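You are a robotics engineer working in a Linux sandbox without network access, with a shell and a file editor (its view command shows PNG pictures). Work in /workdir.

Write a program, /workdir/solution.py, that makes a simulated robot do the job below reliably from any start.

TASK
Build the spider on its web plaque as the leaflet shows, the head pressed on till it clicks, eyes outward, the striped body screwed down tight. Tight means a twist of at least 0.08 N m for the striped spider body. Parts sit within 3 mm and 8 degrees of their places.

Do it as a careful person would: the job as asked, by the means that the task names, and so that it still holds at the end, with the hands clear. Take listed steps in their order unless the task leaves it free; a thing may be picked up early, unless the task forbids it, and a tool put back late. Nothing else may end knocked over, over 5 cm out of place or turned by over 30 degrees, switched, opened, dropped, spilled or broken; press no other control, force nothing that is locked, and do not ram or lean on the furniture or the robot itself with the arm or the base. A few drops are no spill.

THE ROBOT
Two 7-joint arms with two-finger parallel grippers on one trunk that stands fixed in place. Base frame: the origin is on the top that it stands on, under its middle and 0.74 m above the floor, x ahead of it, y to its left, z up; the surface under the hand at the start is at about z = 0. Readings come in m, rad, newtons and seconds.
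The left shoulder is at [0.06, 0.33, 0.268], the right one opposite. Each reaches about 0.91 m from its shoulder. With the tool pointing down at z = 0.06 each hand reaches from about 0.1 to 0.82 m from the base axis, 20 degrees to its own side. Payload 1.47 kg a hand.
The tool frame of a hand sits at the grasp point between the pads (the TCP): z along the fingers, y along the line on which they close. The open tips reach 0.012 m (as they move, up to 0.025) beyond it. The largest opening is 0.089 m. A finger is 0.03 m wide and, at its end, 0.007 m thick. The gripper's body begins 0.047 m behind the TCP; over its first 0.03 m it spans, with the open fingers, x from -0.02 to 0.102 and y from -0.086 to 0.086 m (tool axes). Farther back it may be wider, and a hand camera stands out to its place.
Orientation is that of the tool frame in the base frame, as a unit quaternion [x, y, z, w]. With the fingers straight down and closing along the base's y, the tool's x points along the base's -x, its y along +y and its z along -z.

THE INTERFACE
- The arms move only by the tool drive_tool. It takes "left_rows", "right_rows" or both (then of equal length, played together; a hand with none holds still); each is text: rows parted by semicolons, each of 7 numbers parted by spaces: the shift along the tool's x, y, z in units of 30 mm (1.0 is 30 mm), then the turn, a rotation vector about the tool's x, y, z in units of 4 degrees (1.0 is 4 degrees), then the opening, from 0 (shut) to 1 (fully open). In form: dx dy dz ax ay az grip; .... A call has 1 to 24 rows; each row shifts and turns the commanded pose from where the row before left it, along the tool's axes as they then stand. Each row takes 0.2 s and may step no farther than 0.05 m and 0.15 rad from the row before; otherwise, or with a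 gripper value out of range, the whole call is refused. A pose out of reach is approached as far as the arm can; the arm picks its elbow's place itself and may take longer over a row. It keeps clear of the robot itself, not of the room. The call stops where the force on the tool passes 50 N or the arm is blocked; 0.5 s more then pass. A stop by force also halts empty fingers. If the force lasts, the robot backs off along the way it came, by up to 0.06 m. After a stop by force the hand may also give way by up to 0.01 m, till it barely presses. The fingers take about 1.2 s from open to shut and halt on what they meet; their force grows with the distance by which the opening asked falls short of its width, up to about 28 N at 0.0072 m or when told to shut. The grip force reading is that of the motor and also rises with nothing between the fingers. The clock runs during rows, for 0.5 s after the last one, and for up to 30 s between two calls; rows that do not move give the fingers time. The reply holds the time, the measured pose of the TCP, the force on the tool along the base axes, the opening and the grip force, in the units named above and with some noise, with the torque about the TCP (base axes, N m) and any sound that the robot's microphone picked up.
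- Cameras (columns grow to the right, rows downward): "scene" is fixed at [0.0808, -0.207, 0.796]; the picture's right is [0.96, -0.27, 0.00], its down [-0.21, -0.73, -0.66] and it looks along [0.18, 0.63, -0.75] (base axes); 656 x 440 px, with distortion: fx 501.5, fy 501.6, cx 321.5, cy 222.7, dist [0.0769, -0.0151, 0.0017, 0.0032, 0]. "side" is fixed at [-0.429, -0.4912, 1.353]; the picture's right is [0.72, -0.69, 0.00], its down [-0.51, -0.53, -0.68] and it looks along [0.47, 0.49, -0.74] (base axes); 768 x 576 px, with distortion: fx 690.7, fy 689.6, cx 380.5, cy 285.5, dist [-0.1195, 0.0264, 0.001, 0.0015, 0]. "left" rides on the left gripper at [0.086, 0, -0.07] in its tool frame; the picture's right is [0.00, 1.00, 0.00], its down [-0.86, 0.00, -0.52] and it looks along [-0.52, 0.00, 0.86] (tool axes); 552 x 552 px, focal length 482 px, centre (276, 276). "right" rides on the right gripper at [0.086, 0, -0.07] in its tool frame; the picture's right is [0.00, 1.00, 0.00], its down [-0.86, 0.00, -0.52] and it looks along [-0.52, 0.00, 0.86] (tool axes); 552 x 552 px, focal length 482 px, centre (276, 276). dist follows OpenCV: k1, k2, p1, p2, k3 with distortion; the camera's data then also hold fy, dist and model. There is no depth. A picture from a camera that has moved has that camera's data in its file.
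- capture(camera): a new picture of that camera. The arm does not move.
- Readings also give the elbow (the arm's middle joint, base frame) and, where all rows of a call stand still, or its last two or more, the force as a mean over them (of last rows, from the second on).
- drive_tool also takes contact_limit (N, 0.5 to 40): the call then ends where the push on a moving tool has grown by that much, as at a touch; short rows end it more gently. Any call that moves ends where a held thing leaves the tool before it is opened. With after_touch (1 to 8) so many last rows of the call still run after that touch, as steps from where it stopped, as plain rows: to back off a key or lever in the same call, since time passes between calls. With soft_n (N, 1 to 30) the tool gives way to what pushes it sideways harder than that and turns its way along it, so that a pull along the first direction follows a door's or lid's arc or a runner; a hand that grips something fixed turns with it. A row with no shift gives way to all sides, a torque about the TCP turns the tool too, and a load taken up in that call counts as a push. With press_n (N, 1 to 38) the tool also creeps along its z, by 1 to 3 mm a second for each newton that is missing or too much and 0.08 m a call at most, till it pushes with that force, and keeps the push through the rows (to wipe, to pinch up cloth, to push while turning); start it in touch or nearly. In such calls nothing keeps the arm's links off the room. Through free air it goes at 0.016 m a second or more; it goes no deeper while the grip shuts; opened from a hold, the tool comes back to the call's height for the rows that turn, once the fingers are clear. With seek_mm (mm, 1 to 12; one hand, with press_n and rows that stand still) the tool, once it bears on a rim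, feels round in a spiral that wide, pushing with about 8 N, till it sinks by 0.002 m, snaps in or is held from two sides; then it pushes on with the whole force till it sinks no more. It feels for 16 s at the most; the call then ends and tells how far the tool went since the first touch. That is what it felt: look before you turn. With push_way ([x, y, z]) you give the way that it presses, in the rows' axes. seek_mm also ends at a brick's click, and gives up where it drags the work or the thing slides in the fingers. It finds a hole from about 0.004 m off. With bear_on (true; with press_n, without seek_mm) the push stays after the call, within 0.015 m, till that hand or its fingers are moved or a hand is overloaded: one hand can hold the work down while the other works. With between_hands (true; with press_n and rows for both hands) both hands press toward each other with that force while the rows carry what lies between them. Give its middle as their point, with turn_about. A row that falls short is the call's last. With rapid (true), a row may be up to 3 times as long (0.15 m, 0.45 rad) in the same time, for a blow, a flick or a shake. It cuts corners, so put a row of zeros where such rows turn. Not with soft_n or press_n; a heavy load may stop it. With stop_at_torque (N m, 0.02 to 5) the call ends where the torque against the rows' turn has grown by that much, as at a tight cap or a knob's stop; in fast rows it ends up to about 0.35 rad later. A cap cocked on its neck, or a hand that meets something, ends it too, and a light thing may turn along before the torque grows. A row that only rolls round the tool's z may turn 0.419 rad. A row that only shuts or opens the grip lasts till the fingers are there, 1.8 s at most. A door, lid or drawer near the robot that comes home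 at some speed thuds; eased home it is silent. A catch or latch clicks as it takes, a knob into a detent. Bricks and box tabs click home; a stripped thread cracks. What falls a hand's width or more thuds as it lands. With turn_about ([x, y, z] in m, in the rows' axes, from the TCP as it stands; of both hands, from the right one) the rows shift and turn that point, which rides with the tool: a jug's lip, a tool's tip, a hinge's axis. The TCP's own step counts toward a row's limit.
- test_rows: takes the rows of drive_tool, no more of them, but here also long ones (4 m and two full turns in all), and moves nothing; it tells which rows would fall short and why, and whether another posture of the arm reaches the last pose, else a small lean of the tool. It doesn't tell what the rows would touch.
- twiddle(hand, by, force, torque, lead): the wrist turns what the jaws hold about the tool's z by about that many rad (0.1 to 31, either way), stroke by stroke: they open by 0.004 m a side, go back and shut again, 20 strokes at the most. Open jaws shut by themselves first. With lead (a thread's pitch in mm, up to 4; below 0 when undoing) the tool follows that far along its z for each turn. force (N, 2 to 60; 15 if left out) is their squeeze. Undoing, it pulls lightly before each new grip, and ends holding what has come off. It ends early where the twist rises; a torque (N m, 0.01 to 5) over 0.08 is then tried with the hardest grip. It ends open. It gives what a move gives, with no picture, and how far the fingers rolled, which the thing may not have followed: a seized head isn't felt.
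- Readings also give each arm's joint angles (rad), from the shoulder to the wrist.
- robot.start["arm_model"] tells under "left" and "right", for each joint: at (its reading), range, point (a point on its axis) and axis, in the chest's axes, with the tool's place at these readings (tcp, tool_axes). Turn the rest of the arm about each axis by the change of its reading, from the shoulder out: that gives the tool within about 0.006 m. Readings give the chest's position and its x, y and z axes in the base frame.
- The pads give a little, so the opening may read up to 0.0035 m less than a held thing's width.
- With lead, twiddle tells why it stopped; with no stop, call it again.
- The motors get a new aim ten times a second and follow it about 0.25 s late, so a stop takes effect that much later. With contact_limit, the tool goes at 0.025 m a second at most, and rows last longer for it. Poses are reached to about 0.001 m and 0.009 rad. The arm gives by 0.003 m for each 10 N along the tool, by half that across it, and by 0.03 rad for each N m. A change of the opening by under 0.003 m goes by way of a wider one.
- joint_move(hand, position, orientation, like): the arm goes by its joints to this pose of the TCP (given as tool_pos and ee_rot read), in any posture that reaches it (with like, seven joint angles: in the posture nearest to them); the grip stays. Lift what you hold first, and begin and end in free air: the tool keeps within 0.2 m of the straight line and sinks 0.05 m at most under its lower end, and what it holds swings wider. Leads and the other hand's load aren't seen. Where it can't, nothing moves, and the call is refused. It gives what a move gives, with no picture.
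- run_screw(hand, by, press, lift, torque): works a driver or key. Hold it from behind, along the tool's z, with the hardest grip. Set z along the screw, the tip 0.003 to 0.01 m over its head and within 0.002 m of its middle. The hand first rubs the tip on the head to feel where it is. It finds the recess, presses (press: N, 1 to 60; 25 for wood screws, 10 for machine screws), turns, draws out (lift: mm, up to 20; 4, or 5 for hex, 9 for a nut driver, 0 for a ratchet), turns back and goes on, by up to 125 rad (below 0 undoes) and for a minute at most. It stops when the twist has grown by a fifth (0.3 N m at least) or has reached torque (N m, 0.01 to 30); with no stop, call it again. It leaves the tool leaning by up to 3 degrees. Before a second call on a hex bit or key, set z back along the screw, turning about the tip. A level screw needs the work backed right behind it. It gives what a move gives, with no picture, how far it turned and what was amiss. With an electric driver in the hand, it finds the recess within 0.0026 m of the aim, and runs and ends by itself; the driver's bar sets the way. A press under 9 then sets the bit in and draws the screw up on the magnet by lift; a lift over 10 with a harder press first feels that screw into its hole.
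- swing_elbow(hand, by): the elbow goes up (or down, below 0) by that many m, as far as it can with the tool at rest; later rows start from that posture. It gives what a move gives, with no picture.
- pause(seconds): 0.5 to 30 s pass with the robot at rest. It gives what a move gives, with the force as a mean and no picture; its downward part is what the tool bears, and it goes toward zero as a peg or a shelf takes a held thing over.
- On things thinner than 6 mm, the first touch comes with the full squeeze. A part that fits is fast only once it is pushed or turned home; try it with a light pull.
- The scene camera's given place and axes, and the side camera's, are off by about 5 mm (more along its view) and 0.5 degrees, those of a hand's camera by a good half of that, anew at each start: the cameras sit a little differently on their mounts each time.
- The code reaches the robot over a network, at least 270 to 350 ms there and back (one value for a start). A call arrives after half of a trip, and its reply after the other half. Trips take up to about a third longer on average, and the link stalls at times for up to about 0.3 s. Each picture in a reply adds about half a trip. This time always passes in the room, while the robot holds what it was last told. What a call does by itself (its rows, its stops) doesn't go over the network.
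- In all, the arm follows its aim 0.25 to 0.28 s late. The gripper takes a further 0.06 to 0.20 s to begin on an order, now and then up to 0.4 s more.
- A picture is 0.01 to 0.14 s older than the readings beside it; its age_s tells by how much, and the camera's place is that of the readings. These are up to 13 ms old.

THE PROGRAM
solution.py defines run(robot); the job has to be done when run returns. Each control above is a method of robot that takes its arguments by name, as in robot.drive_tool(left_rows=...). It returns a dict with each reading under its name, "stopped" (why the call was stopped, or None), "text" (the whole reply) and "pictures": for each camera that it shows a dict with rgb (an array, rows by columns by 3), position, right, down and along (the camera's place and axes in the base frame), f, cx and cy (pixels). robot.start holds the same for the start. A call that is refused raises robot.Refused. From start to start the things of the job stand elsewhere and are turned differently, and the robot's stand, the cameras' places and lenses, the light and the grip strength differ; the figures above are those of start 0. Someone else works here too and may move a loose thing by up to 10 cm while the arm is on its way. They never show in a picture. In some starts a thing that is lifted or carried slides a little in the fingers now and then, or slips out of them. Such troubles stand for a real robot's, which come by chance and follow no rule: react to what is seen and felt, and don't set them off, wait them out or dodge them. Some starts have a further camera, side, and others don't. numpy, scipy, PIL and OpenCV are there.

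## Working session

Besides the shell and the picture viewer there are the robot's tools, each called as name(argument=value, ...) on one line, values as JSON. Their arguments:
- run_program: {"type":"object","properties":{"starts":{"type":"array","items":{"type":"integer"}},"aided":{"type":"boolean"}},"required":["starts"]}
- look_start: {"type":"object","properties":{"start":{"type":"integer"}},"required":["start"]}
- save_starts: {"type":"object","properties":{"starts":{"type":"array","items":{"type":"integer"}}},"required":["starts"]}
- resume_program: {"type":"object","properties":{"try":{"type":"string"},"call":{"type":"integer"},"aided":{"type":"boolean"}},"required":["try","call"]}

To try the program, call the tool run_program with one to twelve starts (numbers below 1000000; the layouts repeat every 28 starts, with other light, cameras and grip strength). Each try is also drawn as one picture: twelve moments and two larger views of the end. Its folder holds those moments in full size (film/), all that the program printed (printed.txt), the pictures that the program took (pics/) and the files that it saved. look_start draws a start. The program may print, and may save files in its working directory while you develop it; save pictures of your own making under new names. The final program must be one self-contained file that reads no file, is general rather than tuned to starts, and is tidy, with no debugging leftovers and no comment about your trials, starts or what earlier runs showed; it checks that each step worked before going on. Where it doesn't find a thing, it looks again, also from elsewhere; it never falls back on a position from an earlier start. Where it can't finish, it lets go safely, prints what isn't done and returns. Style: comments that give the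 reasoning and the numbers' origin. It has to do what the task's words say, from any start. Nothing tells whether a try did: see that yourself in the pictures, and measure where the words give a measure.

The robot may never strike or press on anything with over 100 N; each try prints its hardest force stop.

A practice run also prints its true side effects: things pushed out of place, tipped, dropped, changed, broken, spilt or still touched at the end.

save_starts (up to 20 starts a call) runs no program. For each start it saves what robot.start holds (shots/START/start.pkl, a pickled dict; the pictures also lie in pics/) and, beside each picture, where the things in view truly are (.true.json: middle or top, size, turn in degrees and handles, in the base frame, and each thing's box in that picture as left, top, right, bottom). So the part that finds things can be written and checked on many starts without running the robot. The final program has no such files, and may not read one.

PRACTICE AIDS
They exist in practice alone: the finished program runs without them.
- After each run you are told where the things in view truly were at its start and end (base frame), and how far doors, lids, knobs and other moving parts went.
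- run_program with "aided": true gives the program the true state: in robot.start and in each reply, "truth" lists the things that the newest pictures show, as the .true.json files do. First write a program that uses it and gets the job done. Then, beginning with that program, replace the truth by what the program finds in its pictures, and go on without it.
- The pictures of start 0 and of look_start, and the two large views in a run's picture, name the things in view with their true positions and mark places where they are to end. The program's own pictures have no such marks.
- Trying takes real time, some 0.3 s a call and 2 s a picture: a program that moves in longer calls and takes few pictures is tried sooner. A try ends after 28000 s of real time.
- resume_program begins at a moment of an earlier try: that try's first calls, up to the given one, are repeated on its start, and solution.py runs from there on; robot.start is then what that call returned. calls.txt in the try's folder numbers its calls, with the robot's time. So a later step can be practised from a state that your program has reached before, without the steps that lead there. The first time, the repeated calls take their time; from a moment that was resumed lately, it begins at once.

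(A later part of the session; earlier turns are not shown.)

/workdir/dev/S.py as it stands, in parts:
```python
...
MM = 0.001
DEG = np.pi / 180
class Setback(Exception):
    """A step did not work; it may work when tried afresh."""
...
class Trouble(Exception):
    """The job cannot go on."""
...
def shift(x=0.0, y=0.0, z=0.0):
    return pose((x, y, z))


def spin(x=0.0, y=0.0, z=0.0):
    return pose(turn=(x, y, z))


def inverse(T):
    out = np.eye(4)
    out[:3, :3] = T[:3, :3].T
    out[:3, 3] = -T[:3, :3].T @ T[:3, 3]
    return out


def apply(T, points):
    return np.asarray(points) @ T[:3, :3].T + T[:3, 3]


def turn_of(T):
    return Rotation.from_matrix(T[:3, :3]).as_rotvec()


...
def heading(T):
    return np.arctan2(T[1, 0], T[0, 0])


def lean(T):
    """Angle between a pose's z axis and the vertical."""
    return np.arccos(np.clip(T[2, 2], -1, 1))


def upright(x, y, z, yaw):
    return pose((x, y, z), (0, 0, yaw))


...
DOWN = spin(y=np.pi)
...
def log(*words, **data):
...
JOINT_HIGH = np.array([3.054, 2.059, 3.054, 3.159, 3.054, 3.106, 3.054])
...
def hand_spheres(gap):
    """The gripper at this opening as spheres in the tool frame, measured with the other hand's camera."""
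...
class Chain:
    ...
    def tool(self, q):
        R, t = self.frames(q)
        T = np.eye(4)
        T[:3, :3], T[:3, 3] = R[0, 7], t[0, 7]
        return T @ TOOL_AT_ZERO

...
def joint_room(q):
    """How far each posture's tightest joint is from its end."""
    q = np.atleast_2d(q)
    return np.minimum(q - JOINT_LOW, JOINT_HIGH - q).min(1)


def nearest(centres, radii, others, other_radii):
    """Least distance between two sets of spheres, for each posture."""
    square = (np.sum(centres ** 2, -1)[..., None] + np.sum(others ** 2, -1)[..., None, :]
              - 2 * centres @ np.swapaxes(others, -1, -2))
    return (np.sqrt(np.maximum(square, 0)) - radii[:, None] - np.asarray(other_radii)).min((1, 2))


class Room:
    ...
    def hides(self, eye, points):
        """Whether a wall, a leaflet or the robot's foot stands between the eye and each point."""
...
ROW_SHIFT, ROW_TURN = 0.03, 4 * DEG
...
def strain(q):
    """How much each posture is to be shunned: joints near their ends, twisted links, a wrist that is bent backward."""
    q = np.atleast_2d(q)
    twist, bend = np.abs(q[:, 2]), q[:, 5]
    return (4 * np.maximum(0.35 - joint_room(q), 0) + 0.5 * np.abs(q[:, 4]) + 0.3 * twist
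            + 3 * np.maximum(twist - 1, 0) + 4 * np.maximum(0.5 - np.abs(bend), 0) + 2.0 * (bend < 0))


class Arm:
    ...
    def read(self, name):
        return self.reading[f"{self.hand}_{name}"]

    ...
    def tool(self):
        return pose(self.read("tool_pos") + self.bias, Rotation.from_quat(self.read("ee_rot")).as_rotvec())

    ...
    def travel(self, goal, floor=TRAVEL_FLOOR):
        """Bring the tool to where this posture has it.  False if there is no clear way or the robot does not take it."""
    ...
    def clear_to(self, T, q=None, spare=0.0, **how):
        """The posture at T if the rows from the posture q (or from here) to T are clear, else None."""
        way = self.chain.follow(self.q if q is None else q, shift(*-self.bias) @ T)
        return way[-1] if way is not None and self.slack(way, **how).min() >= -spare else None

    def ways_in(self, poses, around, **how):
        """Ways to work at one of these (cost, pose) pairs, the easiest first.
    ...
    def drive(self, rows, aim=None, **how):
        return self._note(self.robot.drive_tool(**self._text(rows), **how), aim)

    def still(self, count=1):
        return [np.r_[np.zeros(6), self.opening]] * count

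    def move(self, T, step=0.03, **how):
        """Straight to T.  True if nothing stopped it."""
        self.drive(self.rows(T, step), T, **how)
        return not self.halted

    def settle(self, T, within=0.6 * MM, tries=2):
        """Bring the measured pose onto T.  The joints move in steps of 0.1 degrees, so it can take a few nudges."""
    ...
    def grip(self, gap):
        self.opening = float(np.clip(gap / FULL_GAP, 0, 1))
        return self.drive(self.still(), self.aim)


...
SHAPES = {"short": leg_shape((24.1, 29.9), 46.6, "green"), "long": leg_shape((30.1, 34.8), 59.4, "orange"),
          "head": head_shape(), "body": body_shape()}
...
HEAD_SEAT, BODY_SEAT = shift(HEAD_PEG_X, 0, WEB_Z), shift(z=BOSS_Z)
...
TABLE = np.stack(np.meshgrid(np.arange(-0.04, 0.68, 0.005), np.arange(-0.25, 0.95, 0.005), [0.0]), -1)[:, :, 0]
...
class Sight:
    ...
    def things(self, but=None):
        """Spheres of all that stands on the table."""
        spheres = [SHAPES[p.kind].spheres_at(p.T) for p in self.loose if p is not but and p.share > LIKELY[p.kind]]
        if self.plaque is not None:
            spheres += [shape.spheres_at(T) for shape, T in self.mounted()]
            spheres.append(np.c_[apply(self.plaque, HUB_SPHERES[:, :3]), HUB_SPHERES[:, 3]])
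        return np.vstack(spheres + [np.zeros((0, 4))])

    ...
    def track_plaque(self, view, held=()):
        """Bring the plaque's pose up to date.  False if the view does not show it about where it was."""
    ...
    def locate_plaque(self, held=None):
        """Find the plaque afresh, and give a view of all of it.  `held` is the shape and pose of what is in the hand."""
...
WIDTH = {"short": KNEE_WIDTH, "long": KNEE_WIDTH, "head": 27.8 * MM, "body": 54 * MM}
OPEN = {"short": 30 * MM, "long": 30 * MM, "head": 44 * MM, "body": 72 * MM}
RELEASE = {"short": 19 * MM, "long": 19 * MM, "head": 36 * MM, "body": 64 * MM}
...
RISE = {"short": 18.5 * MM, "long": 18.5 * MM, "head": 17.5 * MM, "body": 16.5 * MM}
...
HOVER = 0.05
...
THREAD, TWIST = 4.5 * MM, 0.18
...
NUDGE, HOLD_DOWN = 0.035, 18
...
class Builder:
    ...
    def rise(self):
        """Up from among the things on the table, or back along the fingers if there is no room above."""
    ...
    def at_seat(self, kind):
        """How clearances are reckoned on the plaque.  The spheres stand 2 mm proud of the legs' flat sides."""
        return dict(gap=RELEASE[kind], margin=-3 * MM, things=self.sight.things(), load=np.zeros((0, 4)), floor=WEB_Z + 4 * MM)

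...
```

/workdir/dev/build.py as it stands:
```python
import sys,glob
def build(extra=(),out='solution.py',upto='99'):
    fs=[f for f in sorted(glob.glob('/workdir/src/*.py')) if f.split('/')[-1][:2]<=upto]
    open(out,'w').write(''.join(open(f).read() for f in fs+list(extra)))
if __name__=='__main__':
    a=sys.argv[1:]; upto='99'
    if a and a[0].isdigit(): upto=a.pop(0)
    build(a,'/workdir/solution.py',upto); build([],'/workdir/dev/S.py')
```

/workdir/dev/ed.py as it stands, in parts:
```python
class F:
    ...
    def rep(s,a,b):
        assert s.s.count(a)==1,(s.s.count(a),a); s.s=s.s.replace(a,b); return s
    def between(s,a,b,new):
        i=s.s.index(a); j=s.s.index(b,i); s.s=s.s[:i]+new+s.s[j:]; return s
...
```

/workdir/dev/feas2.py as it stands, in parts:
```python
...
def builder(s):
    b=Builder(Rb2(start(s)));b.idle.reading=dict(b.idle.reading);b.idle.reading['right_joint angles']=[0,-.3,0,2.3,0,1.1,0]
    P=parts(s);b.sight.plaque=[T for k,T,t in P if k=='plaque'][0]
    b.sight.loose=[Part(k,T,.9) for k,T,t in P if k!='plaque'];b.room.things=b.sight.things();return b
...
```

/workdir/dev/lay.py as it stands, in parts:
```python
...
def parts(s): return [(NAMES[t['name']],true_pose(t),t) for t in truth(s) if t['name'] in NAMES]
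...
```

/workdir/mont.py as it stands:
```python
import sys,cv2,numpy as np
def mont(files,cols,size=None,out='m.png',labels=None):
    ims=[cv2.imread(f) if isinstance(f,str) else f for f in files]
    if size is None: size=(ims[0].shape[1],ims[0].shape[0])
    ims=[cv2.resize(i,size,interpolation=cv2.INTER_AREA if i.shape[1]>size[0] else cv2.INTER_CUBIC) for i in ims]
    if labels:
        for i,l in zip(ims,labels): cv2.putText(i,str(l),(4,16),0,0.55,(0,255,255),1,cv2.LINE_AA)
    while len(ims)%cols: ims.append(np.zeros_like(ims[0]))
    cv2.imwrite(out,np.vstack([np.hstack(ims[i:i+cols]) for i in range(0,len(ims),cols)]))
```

```bash
cd /workdir; cat src/40_find.py; cat dev/ed.py dev/ev.sh dev/rd.py src/01_log.py
```

```text
# ---------------------------------------------------------------------------------------------------------------
# Finding things in a picture
# ---------------------------------------------------------------------------------------------------------------

def from_above(view, centre, half, step, z):
    """The level z round this centre as if seen from above: colours, where they are seen, and each cell's place."""
    ticks = np.arange(-half, half + step / 2, step)
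    x, y = np.meshgrid(centre[0] + ticks, centre[1] + ticks)
    places = np.stack([x, y, np.full_like(x, z)], -1)
    pixels = view.project(places)
    return cv2.remap(view.rgb, pixels.astype(np.float32), None, cv2.INTER_LINEAR), view.shows(pixels), places


def table_steps(views, axis, measure):
    """Over the table top in cells of 4 mm: how well the colours 6 mm before and after each cell show a given step."""
    total, count = 0, 0
    for view in views:
        rgb, seen, places = from_above(view, (0.4, 0.3), 0.8, 4 * MM, 0.0)
        before, after = (np.mean([np.roll(rgb, s * k, 1 - axis) for k in (1, 2)], 0) for s in (1, -1))
        seen = ndimage.minimum_filter(seen & (np.linalg.norm(places - view.eye, axis=2) < 0.75), 5)
        total, count = total + np.clip(measure(before, after), 0, 1) * seen, count + seen
    return total / np.maximum(count, 1), count > 0, places


def find_wall(views):
    """The y of the wall at the table's left end, where the wood gives way to something greyer; or None."""
    step, seen, places = table_steps(views, 1, lambda a, b: (likeness(a, "orange") - likeness(b, "orange")) / 0.1)
    on_table = seen & (places[..., 0] > 0) & (places[..., 0] < 0.68) & (places[..., 1] > SHOULDER["left"][1] + 0.1)
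    length = on_table.sum(1)
    score = ndimage.gaussian_filter1d((step * on_table).sum(1) / (length + 10), 1.0)
    return places[score.argmax(), 0, 1] if score.max() > 0.35 else None


def find_leaflets(views):
    """Poses of the leaflets: their lower edges are lines of their width along which the wood gives way to paper."""
    step, seen, places = table_steps(views, 0, lambda a, b: np.minimum(
        (likeness(a, "orange") - likeness(b, "orange")) / 0.15, (likeness(b, "white") - likeness(a, "white")) / 0.25))
    votes = np.where(seen, step - 0.35, 0).astype(np.float32)
    half = round(LEAFLET_WIDTH / 2 / (4 * MM))
    across, along = np.meshgrid(np.arange(-10, 11), np.arange(-half, half + 1))
    turns = np.arange(-8, 8.1, 1) * DEG
    lines = [np.maximum(1 - np.abs(across + along * np.tan(a)), 0).astype(np.float32) for a in turns]
    score = np.array([cv2.filter2D(votes, -1, line, borderType=cv2.BORDER_CONSTANT) for line in lines])
    score *= (places[..., 0] > 0.3) & (places[..., 0] < 0.68)
    found = []
    while score.max() > 12:
        a, j, i = np.unravel_index(score.argmax(), score.shape)
        found.append(upright(*places[j, i], turns[a]))
        score[:, max(j - 2 * half + 8, 0):j + 2 * half - 8] = 0
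    return found


def plaque_direction(view, plaque):
    """The web repeats every 30 degrees.  Of the twelve ways, take the one that has dark sockets and a grey peg."""
    square = np.array([(x, y, HUB_Z - WEB_Z) for x in (-.003, 0, .003) for y in (-.003, 0, .003)])
    sockets = np.vstack([apply(socket_seat(a), square) for a in SOCKETS["short"] + SOCKETS["long"]])
    between = np.vstack([apply(socket_seat(a), square * [1, .4, 1]) for a in (-20, 0, 20, 60, 96, 132, 180, -132, -96, -60)])
    peg = square * [.5, .5, 0] + [HEAD_PEG_X, 0, HEAD_PEG_Z - MM]
    ways, scores = [plaque @ spin(z=30 * k * DEG) for k in range(12)], []
    for T in ways:
        dark, top, grey = (view.sample(view.project(apply(T, p))) for p in (sockets, between, peg))
        scores.append((likeness(dark, "dark").mean() - likeness(top, "dark").mean(), -likeness(grey, "purple").mean()))
    total = np.sum((scores - np.mean(scores, 0)) / (np.std(scores, 0) + 0.01), 1)
    return ways[total.argmax()]


def find_plaque(view, blockers=()):
    """The web's pose, wherever it lies in this view, but for turns by 30 degrees; or None."""
    rgb, seen, places = from_above(view, view.on_level(view.centre, WEB_Z), 0.40, 4 * MM, WEB_Z)
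    purple = np.where(seen, np.where(likeness(rgb, "purple") > 0.15, 1, -1), 0).astype(np.float32)
    radius = np.hypot(*np.mgrid[-28:29, -28:29]) * 4 * MM
    disc = ((radius > HUB_RADIUS) & (radius < WEB_RADIUS - 6 * MM)) * 1.0 - (radius > WEB_RADIUS + 4 * MM) * (radius < .112)
    score = cv2.filter2D(purple + seen * 0.5, -1, (disc - 1.0 * (radius < HUB_RADIUS - 6 * MM)).astype(np.float32))
    best = (None, 0.0)
    for _ in range(3):
        peak = np.unravel_index(score.argmax(), score.shape)
        if score[peak] < 0.25 * np.sum(disc > 0):
            break
        score[np.linalg.norm(places - places[peak], axis=2) < 0.05] = 0
        # Slide and turn the web over the thin bright lines there.
        rgb, seen, _ = from_above(view, places[peak], 0.115, MM, WEB_Z)
        green = np.log(rgb[..., 1] + 8)
        lines = np.minimum(cv2.morphologyEx(green, cv2.MORPH_TOPHAT, np.ones((5, 5))), 0.4) * seen
        lines = cv2.GaussianBlur(lines, (0, 0), 1.3)
        turns = np.arange(0, 30, 1.5) * DEG
        cells = [np.round(apply(spin(z=a), WEB.points)[:, :2] / MM).astype(int) + 115 for a in turns]
        votes = np.array([sum(lines[j - 24:j + 25, i - 24:i + 25] for i, j in c) for c in cells])
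        a, j, i = np.unravel_index(votes.argmax(), votes.shape)
        T = upright(*(places[peak][:2] + (np.array([i, j]) - 24) * MM), 0, turns[a])
        T, share = fit(WEB, [view], T, [.004, .004, .006, .01, .01, .05], (6, 4, 2.5), blockers=blockers)
        if share > best[1]:
            best = (T, share)
        if share > 0.7:
            break
    return best[0] if best[1] > 0.55 else None


def scale_at(view, point):
    """Pixels to the metre at this point."""
    return view.focal / max(apply(inverse(view.camera), point)[2], 0.05)


def beyond_wood(view, colour):
    """How much more of this colour each pixel has than the wood, which fills most of any picture."""
    like, wood = likeness(view.rgb, colour), (likeness(view.rgb, "orange") > 0.2) & (view.free > 0)
    return (like - np.median(like[wood] if wood.any() else like)) * view.free


def colour_spots(view, colour, size, least, most):
    """Pixels in the middle of patches of this colour that are between `least` and `most` times this size across.

    Wood in shadow is more orange than wood in the light, so several thresholds are tried.
    """
    excess, found = cv2.GaussianBlur(beyond_wood(view, colour), (0, 0), 0.7), []
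    for threshold in {"orange": (0.27, 0.4, 0.55), "green": (0.2, 0.35)}[colour]:
        mask = ndimage.binary_opening(excess > threshold, np.ones((2, 2))).astype(np.uint8)
        for border in cv2.findContours(mask, cv2.RETR_EXTERNAL, cv2.CHAIN_APPROX_SIMPLE)[0]:
            middle, radius = cv2.minEnclosingCircle(border)
            across = size * scale_at(view, view.on_level(middle, 0.025))
            area = cv2.contourArea(cv2.convexHull(border))
            if least < 2 * radius / across < most and area > 0.35 * (least * across) ** 2:
                found.append((area / (np.pi * radius ** 2), np.array(middle), across))
    spots = []
    for _, middle, across in sorted(found, key=lambda f: -f[0]):      # the roundest first
        if all(np.linalg.norm(middle - other) > 0.5 * across for other in spots):
            spots.append(middle)
    return spots


def head_spots(view):
    """Pixels where a ball of the head's size is darker than what lies just outside its rim, nearly all round."""
    pixels = np.moveaxis(np.mgrid[0:view.size:2, 0:view.size:2], 0, -1)[..., ::-1]
    centres = view.on_level(pixels, SHAPES["head"].pivot[2])
    sight = unit(centres - view.eye)
    right = unit(np.cross(view.camera[:3, 1], sight))
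    down = np.cross(sight, right)
    red = cv2.GaussianBlur(np.log(view.rgb[..., 0] + 6), (0, 0), 0.8)

    def ring(radius):
        return np.array([cv2.remap(red, view.project(centres + x * right + y * down).astype(np.float32), None,
                                   cv2.INTER_LINEAR, borderMode=cv2.BORDER_REPLICATE) for x, y in circle(0, 0, radius, 14)])

    inner, outer, middle = ring(11.5 * MM), ring(16.5 * MM), ring(6 * MM)
    rim = np.sort(np.clip(outer - inner, -0.1, 0.5), 0)[3:].mean(0)        # the eyes may spoil three of the fourteen
    filled = np.clip(np.median(outer, 0) - np.sort(middle, 0)[7], 0, 0.5)
    score = cv2.GaussianBlur(np.minimum(rim, filled), (0, 0), 1.0) * view.shows(pixels)
    score *= np.linalg.norm(centres - view.eye, axis=2) < 0.7
    peaks = np.argwhere((score == ndimage.maximum_filter(score, 15)) & (score > 0.2))
    return [pixels[j, i] for j, i in sorted(peaks, key=lambda p: -score[tuple(p)])[:3]]


def spots_of(kind, view):
    """Pixels at which the pivot of a part of this kind may be."""
    if kind in SOCKETS:
        return colour_spots(view, SHAPES[kind].solids[-1].colour, 2 * KNEE_RADIUS, 0.7, 2.0)
    return head_spots(view) if kind == "head" else colour_spots(view, "orange", 54 * MM, 0.6, 1.4)


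def telltale(kind, view, near):
    """A map of the picture that is high on this kind's marks, and the marks: places, outward normals, weights."""
    shape = SHAPES[kind]
    r, _, b = np.moveaxis(np.log(view.rgb + 6), -1, 0)
    if kind == "head":                    # the eyes are small, and bluer than both the head and the wood
        width = int(11 * MM * scale_at(view, near)) | 1
        look = np.minimum(cv2.morphologyEx(b, cv2.MORPH_TOPHAT, np.ones((width, width))), 0.8)
        look = cv2.morphologyEx(look, cv2.MORPH_OPEN, np.ones((width // 4 | 1,) * 2))      # without the rim's sheen
        places = np.vstack([eye.corners[16:48:2] for eye in shape.solids[1:]])
        return look, places, unit(places - shape.pivot), np.ones(len(places))
    if kind == "body":                    # the stripes, less the dark bands between them
        bands = [(r, z, 1 if k % 2 else -1) for k, (r, z) in enumerate(BODY_BANDS)]
        places = lathe([band[:2] for band in bands], 20)
        look = np.clip(beyond_wood(view, "orange"), -0.3, 0.5)
        return look, places, unit(places - shape.pivot), np.repeat([band[2] for band in bands], 20)
    width = int(16 * MM * scale_at(view, near)) | 1          # a bar is narrow, and darker and greyer than its ground
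    dents = cv2.morphologyEx(np.maximum(r, b) + 0.7 * np.abs(r - b), cv2.MORPH_BLACKHAT, np.ones((width, width)))
    places = shape.spheres[np.linalg.norm(shape.spheres[:, :3] - shape.pivot, axis=1) > 10 * MM, :3]
    return cv2.GaussianBlur(np.minimum(dents, 0.7), (0, 0), width / 10), places, 0 * places, np.ones(len(places))


def likely_poses(kind, views, centres, turns, count):
    """The best few poses, unlike each other, with the pivot at one of these centres and one of these rotations."""
    pivot, score = SHAPES[kind].pivot, 0
    for view in views:
        look, places, normals, weights = telltale(kind, view, centres[0])
        pixels = view.project(centres[:, None, None] + (places - pivot) @ turns.transpose(0, 2, 1))
        values = ndimage.map_coordinates(look, [pixels[..., 1], pixels[..., 0]], order=1, mode="nearest")
        facing = normals @ turns.transpose(0, 2, 1) @ unit(view.eye - centres[0])
        usable = view.shows(pixels) & (facing > (0.15 if kind == "body" else -0.15))
        score = score + np.where(usable, values, 0.3 * values[usable].mean() if usable.any() else 0) @ weights
    chosen = []
    for i in np.argsort(-score.max(0)):
        if len(chosen) < count and all(np.trace(turns[i].T @ T[:3, :3]) < 1 + 2 * np.cos(25 * DEG) for T in chosen):
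            T = np.eye(4)
            T[:3, :3], T[:3, 3] = turns[i], centres[score[:, i].argmax()] - turns[i] @ pivot
            chosen.append(T)
    return chosen


def around(centre, reach, step):
    """A level grid of places round a centre."""
    ticks = np.arange(-reach, reach + step / 2, step)
    return centre + np.array([(x, y, 0) for x in ticks for y in ticks])


# How far a standing part may be from a first guess.  A leg may have one end or both on a holder's 4 mm plate.
STANDING = {"short": [.005, .005, .003, .01, .06, .15], "long": [.005, .005, .003, .01, .06, .15],
            "head": [.005, .005, .002, .01, .01, .2], "body": [.005, .005, .002, .01, .01, .001]}


def best_fit(kind, views, guesses, spread, blockers):
    """The best of the fits that start from these guesses, and the share of its outline that fits."""
    scale = scale_at(views[-1], apply(guesses[0], SHAPES[kind].pivot))
    first = float(np.clip((2 if kind == "body" else 3.5) * MM * scale, 4, 12))
    return max((fit(SHAPES[kind], views, T, spread, (first, first * 0.6, 3, 2), blockers=blockers) for T in guesses),
               key=lambda found: found[1])


def fit_resting(kind, view, spot, blockers=()):
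    """The pose of a part that rests on the table with its pivot near this pixel, and the share that fits."""
    pivot, turns = SHAPES[kind].pivot, about(2, np.arange(0, 360, 4) * DEG)
    centre = view.on_level(spot, pivot[2])
    if kind == "body":
        guesses = likely_poses(kind, [view], around(centre, 14 * MM, MM), turns[:1], 1)
    elif kind == "head":
        guesses = likely_poses(kind, [view], around(centre, 7.5 * MM, 1.5 * MM), turns, 2)
        guesses += likely_poses(kind, [view], centre[None], turns, 1)
    else:                                 # from above, a leg looks much the same either way round
        guesses = likely_poses(kind, [view], around(centre, 2 * MM, 2 * MM), turns, 1)
        guesses.append(moved(guesses[0], pivot, [0, 0, 0, 0, 0, np.pi]))
    found = [best_fit(kind, [view], guesses, STANDING[kind], blockers)]
    if kind in SOCKETS and found[0][1] < 0.7:
        for side in (-1, 1):
            guesses = likely_poses(kind, [view], around(view.on_level(spot, KNEE_WIDTH / 2), 2 * MM, 2 * MM),
                                   turns @ spin(x=side * np.pi / 2)[:3, :3], 1)
            found.append(best_fit(kind, [view], guesses, [.005, .002, .005, .06, .15, .06], blockers))
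    return max(found, key=lambda f: f[1])


def fit_anyhow(kind, views, spots, blockers=()):
    """The pose of a part that lies in any way, from its pivot's pixels in several views, and the share that fits."""
    across = [np.eye(3) - np.outer(ray, ray) for ray in (unit(v.rays(spot)) for v, spot in zip(views, spots))]
    centre = np.linalg.lstsq(np.vstack(across), np.concatenate([A @ v.eye for A, v in zip(across, views)]), rcond=None)[0]
    steps, count = {"body": ((-4, 0, 4), 800), "head": ((-2.5, 0, 2.5), 4000)}.get(kind, ((0,), 30000))
    centres = centre + np.array(list(product(steps, repeat=3))) * MM
    guesses = likely_poses(kind, views, centres, Rotation.random(count, 0).as_matrix(), 5)
    return best_fit(kind, views, guesses, [.005] * 3 + [.3] * 3, blockers)
class F:
    def __init__(s,name): import glob; s.p=glob.glob(f'/workdir/src/{name}*')[0]; s.s=open(s.p).read()
    def rep(s,a,b):
        assert s.s.count(a)==1,(s.s.count(a),a); s.s=s.s.replace(a,b); return s
    def between(s,a,b,new):
        i=s.s.index(a); j=s.s.index(b,i); s.s=s.s[:i]+new+s.s[j:]; return s
    def __enter__(s): return s
    def __exit__(s,t,*a):
        if t is None: open(s.p,'w').write(s.s)
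#!/bin/bash
# events only
grep -E "SETBACK|SLIPPED|refused|no route|other posture|set down| short |fetch|anyhow|reply|stroke|calibrated|room" $1/log.txt | sed 's/  */ /g' | cut -c1-${2:-200}
from lay import *
import glob
from mont import mont
def items(run):
    out=[];f=open(f'runs/{run}/data.pkl','rb')
    while True:
        try: out.append(pickle.load(f))
        except EOFError: return out
def V(item):
    v=item[1]['view'];return View(v['picture'],v['gap'],v['correction'])
def crop(view,p,half=.06,size=260,overlay=None):
    c=view.project(np.asarray(p,float));h=half*scale_at(view,p);k=size/(2*h)
    M=np.array([[k,0,size/2-k*c[0]],[0,k,size/2-k*c[1]]])
    im=cv2.warpAffine(view.picture['rgb'],M,(size,size),flags=cv2.INTER_CUBIC);im=np.ascontiguousarray((255*(im[...,::-1]/255.)**.65).astype(np.uint8))
    for kind,T,col in overlay or ():
        for x in view.project(apply(T,SHAPES[kind].outline(view,T,1.5)[0])): cv2.circle(im,tuple((x*k+M[:,2]).round().astype(int)),0,col,-1)
    return im
def grid(ims,labels,path='pics/v1.png',cols=5):
    ims=[im.copy() for im in ims]
    for im,l in zip(ims,labels): cv2.putText(im,str(l),(3,14),0,.45,(0,255,255),1)
    while len(ims)%cols: ims.append(ims[0]*0)
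    cv2.imwrite(path,np.vstack([np.hstack(ims[i:i+cols]) for i in range(0,len(ims),cols)]))


import pickle, time as _time
np.set_printoptions(precision=3, suppress=True, linewidth=200)
_T0 = _time.time()
_N = [0]
def six(T): return np.r_[T[:3, 3] * 1000, turn_of(T) / DEG].round(1)
def log(*words, **data):
    with open("log.txt", "a") as f:
        if data:
            view = data.get("view")
            if view is not None:
                data["view"] = dict(picture=view.picture, gap=view.gap, correction=inverse(view.given) @ view.camera)
            with open("data.pkl", "ab") as g:
                pickle.dump((words[0], data), g)
            words = (f"[{_N[0]}]",) + words
            _N[0] += 1
        print(f"{_time.time() - _T0:5.0f}", *[round(w, 3) if isinstance(w, float) else w for w in words], file=f)
def log_reply(reply, arm):
    extra = [l for l in reply["text"].splitlines() if not l.startswith(("time", "left_", "right_", "chest", "left joints allow", "right joints allow", "head pan"))]
    if extra or reply["stopped"]:
        log("  reply", reply["time"], reply["stopped"], "|".join(extra)[:330], arm.tool[:3, 3], arm.force, arm.gap, arm.q.round(2))
```

```bash
cd /workdir; python3 dev/build.py >/dev/null; cat dev/feas.py | head -40; cd dev; cat > /tmp/pr.py <<'E'
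import sys;sys.path.insert(0,'/workdir/dev')
import os;os.chdir('/workdir')
from feas2 import *
for s in range(28):
    P=parts(s);T=[T for k,T,t in P if k=='plaque'][0]
    v=T[:2,3]-[.06,.33]
    print(s,T[:2,3].round(3),round(np.hypot(*v),3),round(np.arctan2(v[1],v[0]),2),round(np.hypot(*(T[:2,3]-[.06,-.33])),3),round(builder(s).room.wall,3))
E
python3 /tmp/pr.py
```

```text
from lay import *
import time
class Rb:
    def __init__(s,st): s.start=dict(st)
def arms(s):
    st=start(s);rb=Rb(st);room=Room();L,R=Arm(rb,'left',room),Arm(rb,'right',room);L.other,R.other=R,L
    R.reading=dict(st);R.reading['right_joint angles']=[0,-.3,0,2.3,0,1.1,0];return L,R,room
if __name__=='__main__':
    L,R,room=arms(0);room.wall=.62
    for z in (.06,.11):
      print('z',z)
      for r in (.1,.12,.14,.16,.18,.2,.22,.24,.26):
        row=[]
        for yaw in range(0,360,30):
            q=L.chain.postures(shift(.06+r,.33,z)@spin(z=yaw*DEG)@DOWN);ok=(L.slack(q,gap=.03,margin=.003)>=0)&(joint_room(q)>.1) if len(q) else np.zeros(0,bool)
            a=q[ok&(q[:,5]>.2)] if len(q) else q;b=q[ok&(q[:,5]<-.2)] if len(q) else q
            row.append(f'{len(a):3d}/{len(b):3d}')
        print(r,' '.join(row))
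    for r in (.14,.18,.21):
        q=L.chain.postures(shift(.06+r,.33,.06)@DOWN);q=q[(L.slack(q,gap=.03,margin=.003)>=0)&(joint_room(q)>.1)];print(r,q[np.argsort(L.effort(q))[:40:8]].round(2))
0 [0.353 0.33 ] 0.293 0.0 0.722 0.644
1 [0.396 0.267] 0.342 -0.19 0.685 0.584
2 [0.323 0.295] 0.265 -0.13 0.678 0.648
3 [0.368 0.304] 0.309 -0.08 0.705 0.64
4 [0.332 0.215] 0.295 -0.4 0.609 0.544
5 [0.213 0.188] 0.209 -0.75 0.54 0.54
6 [0.34  0.279] 0.285 -0.18 0.67 0.592
7 [0.323 0.299] 0.265 -0.12 0.682 0.64
8 [0.32  0.502] 0.312 0.58 0.872 0.84
9 [0.326 0.288] 0.269 -0.16 0.673 0.64
10 [0.324 0.188] 0.3 -0.49 0.581 0.544
11 [0.393 0.32 ] 0.333 -0.03 0.73 0.64
12 [0.269 0.368] 0.212 0.18 0.729 0.692
13 [0.327 0.397] 0.275 0.25 0.774 0.74
14 [0.302 0.222] 0.265 -0.42 0.603 0.54
15 [0.274 0.263] 0.224 -0.3 0.63 0.592
16 [0.342 0.225] 0.301 -0.36 0.623 0.544
17 [0.227 0.502] 0.24 0.8 0.849 0.84
18 [0.33 0.21] 0.295 -0.42 0.604 0.544
19 [0.28 0.46] 0.256 0.53 0.82 0.792
20 [0.33 0.21] 0.295 -0.42 0.604 0.544
21 [0.33 0.21] 0.295 -0.42 0.604 0.536
22 [0.324 0.201] 0.294 -0.45 0.593 0.544
23 [0.328 0.475] 0.305 0.5 0.848 0.796
24 [0.315 0.313] 0.256 -0.07 0.692 0.644
25 [0.319 0.41 ] 0.271 0.3 0.784 0.74
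26 [0.283 0.154] 0.284 -0.67 0.533 0.488
27 [0.33 0.41] 0.282 0.29 0.788 0.744
```

```bash
cd /workdir; cat > /tmp/e1.py <<'E'
import sys;sys.path.insert(0,'/workdir/dev')
from ed import F
with F('70') as f:
    f.between('    def turning_room(self','    # The order of things','''    def screwed(self, T, angle):
        """The pose T turned about the stud, clockwise as seen from above."""
        stud = shift(*apply(self.sight.plaque, BODY_SEAT[:3, 3]))
        return stud @ spin(z=-angle) @ inverse(stud) @ T

    def turning_room(self, way, how, q=None):
        """How far the hand can turn this way about the stud, from the posture q or from here."""
        q = self.arm.q if q is None else q
        T, angle = shift(*self.arm.bias) @ self.arm.chain.tool(q), 0.0
        while angle < 4.7:
            q = self.arm.clear_to(self.screwed(T, way * (angle + 0.3)), q, **how)
            if q is None or abs(q[6]) > JOINT_HIGH[6] - 0.15 or joint_room(q)[0] < 0.1:
                break
            angle += 0.3
        return angle

    def screw_row(self, angle):
        """The row that turns the hand about the stud by this angle, and the way down in its axes."""
        T = self.arm.aim
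        D = inverse(T) @ self.screwed(T, angle)
        return np.r_[D[:3, 3] / ROW_SHIFT, turn_of(D) / ROW_TURN, self.arm.opening], (-T[2, :3]).tolist()

    def turn(self, angle, step, **how):
        """Turn the hand about the stud.  True if it ran to its end."""
        count = int(np.ceil(abs(angle) / step - 1e-6))
        for first in range(0, count, 24):
            rows = min(count - first, 24)
            row, down = self.screw_row(angle / count)
            if how:
                self.arm.drive([row] * rows, push_way=down, **how)
            else:
                self.arm.drive([row] * rows, self.screwed(self.arm.aim, angle * rows / count))
            if self.arm.halted:
                return False
        return True

    def twist(self):
        """The torque about the stud with which the body resists."""
        lever = self.arm.tool[:3, 3] - self.sight.plaque[:3, 3]
        return self.arm.read("ft_torque")[2] + np.cross(lever * [1, 1, 0], self.arm.force)[2]

    def tighten(self, room):
        """Turn on in small steps till the wrist's sensor reads the full twist twice.  True if it does.

        A stop by torque does not do for the end, as the hand then turns back a little.
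        """
        arm, readings = self.arm, [0.0]
        for _ in range(int(min(room, 0.9) / NUDGE)):
            row, down = self.screw_row(NUDGE * (readings[-1] < TWIST))
            arm.drive([row] + arm.still(2), press_n=HOLD_DOWN, push_way=down)
            readings.append(self.twist())
            log("tighten", readings[-1], arm.read("ft_torque"), arm.force, arm.q[6])
            if readings[-2] >= TWIST and readings[-1] > 0.8 * TWIST:
                return True
        return False

    def around_body(self, yaw, pitch):
        """The tool's pose with the fingers round the body, when that is halfway down its thread."""
        middle = self.sight.plaque @ BODY_SEAT @ shift(z=THREAD / 2 + SHAPES["body"].pivot[2])
        return middle @ spin(z=yaw) @ spin(y=pitch) @ shift(z=RISE["body"]) @ DOWN

    def screwing_ways(self, how):
        """Postures over the body from which it can be turned in long strokes, the best first, each with its pitch.

        Near the column, the elbow cannot bend enough for an upright hand; it then has to lean.
        """
        arm, ways = self.arm, []
        for pitch in np.array([0, 12, -12, 24, -24]) * DEG:
            poses = [(0, self.around_body(a * DEG, pitch)) for a in range(0, 360, 30)]
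            for q, T in islice(arm.ways_in(poses, over, **how), 3):
                low = arm.clear_to(T, q, **how)
                room = 0 if low is None else sum(self.turning_room(way, how, low) for way in (-1, 1))
                ways += [(min(room, 3) - 2 * abs(pitch) - 0.2 * strain(q)[0], q, pitch)] * (room > 0.8)
            if max([way[0] for way in ways], default=0) > 2.6:
                break
        return [way[1:] for way in sorted(ways, key=lambda way: -way[0])]

    def screw(self):
        """Turn the body stroke by stroke, pressing so that the plaque stays put, till the twist rises."""
        arm, sight = self.arm, self.sight
        how = dict(self.at_seat("body"), things=np.zeros((0, 4)), margin=5 * MM)
        arm.grip(OPEN["body"])
        pitch = next((pitch for q, pitch in self.screwing_ways(how) if arm.travel(q)), None)
        if pitch is None:
            raise Setback("there is no way to the body")

        def around_body():
            return self.around_body(heading(inverse(sight.plaque) @ arm.tool) + np.pi, pitch)

        def look():
            if not sight.track_plaque(sight.look()):
                self.rise()
                sight.locate_plaque()
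                raise Setback("the plaque is not where it was")

        look()
        if not arm.move(around_body(), step=0.01, contact_limit=5):
            raise Setback("the fingers do not get round the body")
        while not self.tight and self.turned < 40:            # the thread has three turns, which is 19 rad
            arm.move(around_body())
            self.turn(-self.turning_room(-1, how), 0.14)
            look()
            arm.settle(around_body())
            stroke = self.turning_room(1, how)
            if stroke < 0.5:
                raise Setback("there is no room to turn the hand")
            arm.grip(0)
            if abs(arm.gap - WIDTH["body"]) > 5 * MM:
                raise Trouble("the body is not on its stud")
            self.turned += stroke
            # Slow rows, as a stop takes effect a quarter of a second late.
            if not self.turn(stroke, 0.1, press_n=0.6 * HOLD_DOWN, stop_at_torque=0.7 * TWIST):
                self.tight = self.tighten(self.turning_room(1, how))
            log("stroke", stroke, pitch, self.twist(), arm.force, arm.tool[:3, 3], arm.q)
            arm.grip(RELEASE["body"])
        arm.move(shift(z=HOVER) @ arm.tool, step=0.01)
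        if not self.tight:
            raise Trouble("the body does not get tight")

''')
with F('50') as f:
    f.rep('''                if any(taken) or self.room.hides(view.eye, place) or np.linalg.norm(place - view.eye) > 0.65:
                    continue
''','''                on_table = np.all((TABLE[0, 0] - place < 0.03)[:2] & (place - TABLE[-1, -1] < 0.03)[:2])
                if any(taken) or not on_table or self.room.hides(view.eye, place) or np.linalg.norm(place - view.eye) > 0.65:
                    continue
''')
E
python3 /tmp/e1.py; python3 dev/build.py; cat > dev/feas3.py <<'E'
# offline: body's seat and screwing
from feas2 import *
b=builder(12);arm=b.arm;sight=b.sight;sight.loose=[];P0=sight.plaque
az=float(sys.argv[1])
for r in (.15,.17,.19,.2,.21,.22,.23,.24,.25,.26,.3,.4):
    t0=time.time()
    sight.plaque=upright(.06+r*np.cos(az),.33+r*np.sin(az),0,heading(P0))
    sight.seated=list(range(10));how=dict(b.at_seat('body'),things=np.zeros((0,4)),margin=5*MM)
    W=b.screwing_ways(how);o=[]
    for q,p in W[:2]:
        T=shift(z=-HOVER)@arm.chain.tool(q);low=arm.clear_to(T,q,**how)
        o.append((round(p/DEG),q.round(1).tolist(),round(b.turning_room(-1,how,low),1),round(b.turning_room(1,how,low),1)))
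    print(r,len(W),o,round(time.time()-t0),flush=True)
E
(python3 dev/feas3.py 0.2 > /tmp/a.txt & python3 dev/feas3.py -0.7 > /tmp/b.txt; wait); cat /tmp/a.txt /tmp/b.txt
```

```text
0.15 4 [(-24, [-0.3, -0.6, 0.1, 2.9, 0.1, 1.3, -0.0], 0.9, 0.9), (-24, [-0.6, -0.7, 0.4, 2.9, 0.2, 1.3, -0.2], 0.9, 0.9)] 3
0.17 7 [(-24, [-0.7, -0.6, 0.5, 2.8, 0.3, 1.3, -0.2], 1.2, 1.2), (-24, [-0.3, -0.5, 0.1, 2.8, 0.1, 1.2, -0.0], 0.9, 1.2)] 3
0.19 12 [(0, [-1.3, -0.5, 0.8, 2.7, -2.7, -0.8, 1.5], 1.8, 1.5), (0, [-1.3, -0.5, 0.8, 2.7, -2.7, -0.8, 2.1], 1.2, 1.5)] 5
0.2 12 [(0, [-1.4, -0.4, 0.9, 2.7, -2.7, -0.8, 1.5], 1.8, 1.2), (0, [-1.4, -0.4, 0.9, 2.7, -2.7, -0.8, 1.0], 2.4, 1.2)] 5
0.21 11 [(-24, [-0.4, -0.3, 0.2, 2.7, 0.1, 1.2, -0.0], 1.5, 1.5), (-24, [-0.6, -0.4, 0.6, 2.7, 0.1, 1.2, -0.4], 2.1, 0.9)] 4
0.22 12 [(-12, [-0.7, -0.6, 0.5, 2.8, 0.3, 1.1, -0.2], 1.5, 1.5), (-12, [-0.2, -0.5, 0.0, 2.8, 0.0, 1.1, 0.0], 1.2, 1.5)] 4
0.23 14 [(-12, [-0.2, -0.5, 0.0, 2.8, 0.0, 1.0, 0.0], 1.5, 1.5), (-12, [-0.2, -0.5, -0.1, 2.8, 0.1, 1.0, 0.5], 0.9, 2.1)] 4
0.24 3 [(0, [-0.2, -0.7, 0.0, 3.0, 0.0, 0.9, 1.1], 1.8, 4.5), (0, [-0.2, -0.7, 0.0, 3.0, 0.0, 0.9, 1.6], 1.2, 4.8)] 2
0.25 3 [(0, [-0.2, -0.6, 0.0, 2.9, 0.0, 0.8, 1.1], 1.8, 4.5), (0, [-0.2, -0.6, 0.0, 2.9, 0.0, 0.8, 1.6], 1.2, 4.8)] 2
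0.26 3 [(0, [-0.2, -0.6, 0.0, 2.9, 0.0, 0.8, 1.6], 1.2, 4.8), (0, [-0.2, -0.6, 0.0, 2.9, 0.0, 0.8, 2.2], 0.6, 4.8)] 2
0.3 3 [(0, [-0.2, -0.4, 0.0, 2.8, 0.0, 0.8, 1.6], 1.2, 4.8), (0, [-0.2, -0.4, 0.0, 2.8, 0.0, 0.8, 2.2], 0.6, 4.8)] 2
0.4 6 [(12, [-0.9, -0.1, 0.6, 2.5, 0.4, 0.7, -1.4], 1.5, 0.0), (12, [-0.4, -0.2, 0.2, 2.7, 0.1, 0.5, 0.1], 0.3, 0.9)] 3
0.15 4 [(-24, [0.5, -0.6, 0.2, 2.9, 0.1, 1.3, -0.1], 0.9, 0.9), (-24, [0.0, -0.7, 0.5, 2.9, 0.4, 1.3, -0.0], 0.6, 1.2)] 4
0.17 7 [(-24, [0.6, -0.5, 0.1, 2.8, 0.0, 1.2, -0.1], 1.2, 0.9), (-24, [0.2, -0.6, 0.5, 2.8, 0.2, 1.3, -0.3], 1.2, 0.9)] 3
0.19 12 [(0, [-0.4, -0.5, 0.8, 2.7, -2.7, -0.8, 1.4], 2.1, 1.5), (0, [-0.4, -0.5, 0.8, 2.7, -2.7, -0.8, 0.9], 2.4, 1.5)] 5
0.2 12 [(-24, [0.5, -0.4, 0.2, 2.7, 0.1, 1.2, -0.1], 1.5, 1.2), (-24, [0.1, -0.5, 0.5, 2.7, 0.3, 1.2, 0.1], 0.9, 1.8)] 4
0.21 12 [(-12, [0.3, -0.6, 0.4, 2.9, 0.2, 1.1, -0.3], 1.5, 1.2), (-24, [0.5, -0.4, 0.2, 2.7, 0.1, 1.2, -0.1], 1.5, 1.5)] 4
0.22 12 [(-12, [0.3, -0.6, 0.4, 2.8, 0.2, 1.1, -0.3], 1.5, 1.2), (-12, [0.3, -0.6, 0.3, 2.9, 0.3, 1.1, 0.2], 0.9, 1.8)] 4
0.23 14 [(-12, [0.3, -0.6, 0.5, 2.8, 0.2, 1.1, -0.3], 1.8, 1.5), (-12, [0.3, -0.5, 0.4, 2.8, 0.3, 1.1, 0.2], 1.2, 1.8)] 4
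0.24 3 [(0, [0.7, -0.7, 0.0, 3.0, 0.0, 0.9, 1.5], 1.5, 4.8), (0, [0.7, -0.7, 0.0, 3.0, 0.0, 0.9, 2.0], 0.9, 4.8)] 2
0.25 3 [(0, [0.7, -0.6, 0.0, 2.9, 0.0, 0.8, 1.5], 1.5, 4.8), (0, [0.7, -0.6, 0.0, 2.9, 0.0, 0.8, 2.0], 0.9, 4.8)] 3
0.26 3 [(0, [0.5, -0.6, 0.2, 2.9, 0.1, 0.8, 1.4], 1.5, 4.8), (0, [0.5, -0.6, 0.3, 2.9, 0.2, 0.8, 1.9], 0.9, 4.8)] 2
0.3 3 [(0, [0.2, -0.5, 0.5, 2.8, 0.3, 0.8, 1.2], 1.5, 4.2), (0, [0.2, -0.5, 0.5, 2.8, 0.3, 0.8, 1.8], 1.2, 4.8)] 2
0.4 3 [(0, [0.1, -0.1, 0.6, 2.5, 0.1, 0.8, 2.0], 0.6, 4.8), (0, [0.1, -0.1, 0.6, 2.5, 0.1, 0.8, 1.5], 1.2, 4.5)] 2
```

```bash
cd /workdir; cat > /tmp/e2.py <<'E'
import sys;sys.path.insert(0,'/workdir/dev')
from ed import F
with F('70') as f:
    f.between('    def screw(self)','    # The order of things','''    def strokes(self, pitch, how):
        """Turn the body stroke by stroke, pressing so that the plaque stays put, till the twist rises."""
        arm, sight = self.arm, self.sight

        def around_body():
            return self.around_body(heading(inverse(sight.plaque) @ arm.tool) + np.pi, pitch)

        if not arm.move(around_body(), step=0.01, contact_limit=5):
            raise Setback("the fingers do not get round the body")
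        while not self.tight:
            if self.turned > 45:          # the thread has three turns, which is 19 rad
                raise Trouble("the body does not get tight")
            arm.move(around_body())
            self.turn(-self.turning_room(-1, how), 0.14)
            if not sight.track_plaque(sight.look()):
                raise Setback("the plaque is not where it was")
            arm.settle(around_body())
            stroke = self.turning_room(1, how)
            if stroke < 0.5:
                raise Setback("there is no room to turn the hand")
            arm.grip(0)
            if abs(arm.gap - WIDTH["body"]) > 5 * MM:
                raise Trouble("the body is not on its stud")
            self.turned += stroke
            # Slow rows, as a stop takes effect a quarter of a second late.
            if not self.turn(stroke, 0.1, press_n=0.6 * HOLD_DOWN, stop_at_torque=0.7 * TWIST):
                self.tight = self.tighten(self.turning_room(1, how))
            log("stroke", stroke, pitch, self.twist(), arm.force, arm.tool[:3, 3], arm.q)
            arm.grip(RELEASE["body"])

    def screw(self):
        """Screw the body down tight."""
        arm, sight = self.arm, self.sight
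        how = dict(self.at_seat("body"), things=np.zeros((0, 4)), margin=5 * MM)
        arm.grip(OPEN["body"])
        pitch = next((pitch for q, pitch in self.screwing_ways(how) if arm.travel(q)), None)
        if pitch is None:
            raise Setback("there is no way to the body")
        if not sight.track_plaque(sight.look()):
            sight.locate_plaque()
            raise Setback("the plaque is not where it was")
        try:
            self.strokes(pitch, how)
        finally:
            arm.grip(OPEN["body"])
            arm.move(shift(z=HOVER) @ arm.tool, step=0.01)

''')
E
python3 /tmp/e2.py; python3 dev/build.py; cat > /tmp/c.py <<'E'
import sys;sys.path.insert(0,'/workdir/dev')
from feas2 import *
b=builder(12);s=b.sight;s.loose=[];s.seated=list(range(9));th=s.things()
for gap in (.054,.064,.072):
  h=hand_spheres(gap)
  print(gap,[(p,round(1000*min(nearest(apply(b.around_body(a*DEG,p*DEG)@shift(z=.002),h[:,:3])[None],h[:,3],th[:,:3],th[:,3])[0] for a in range(0,360,5)),1)) for p in (0,12,-12,24,-24)])
E
python3 /tmp/c.py
```

```text
0.054 [(0, np.float64(6.3)), (12, np.float64(5.5)), (-12, np.float64(5.5)), (24, np.float64(5.1)), (-24, np.float64(5.1))]
0.064 [(0, np.float64(4.0)), (12, np.float64(2.6)), (-12, np.float64(2.6)), (24, np.float64(1.5)), (-24, np.float64(1.5))]
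0.072 [(0, np.float64(3.4)), (12, np.float64(1.5)), (-12, np.float64(1.5)), (24, np.float64(-0.2)), (-24, np.float64(-0.2))]
```

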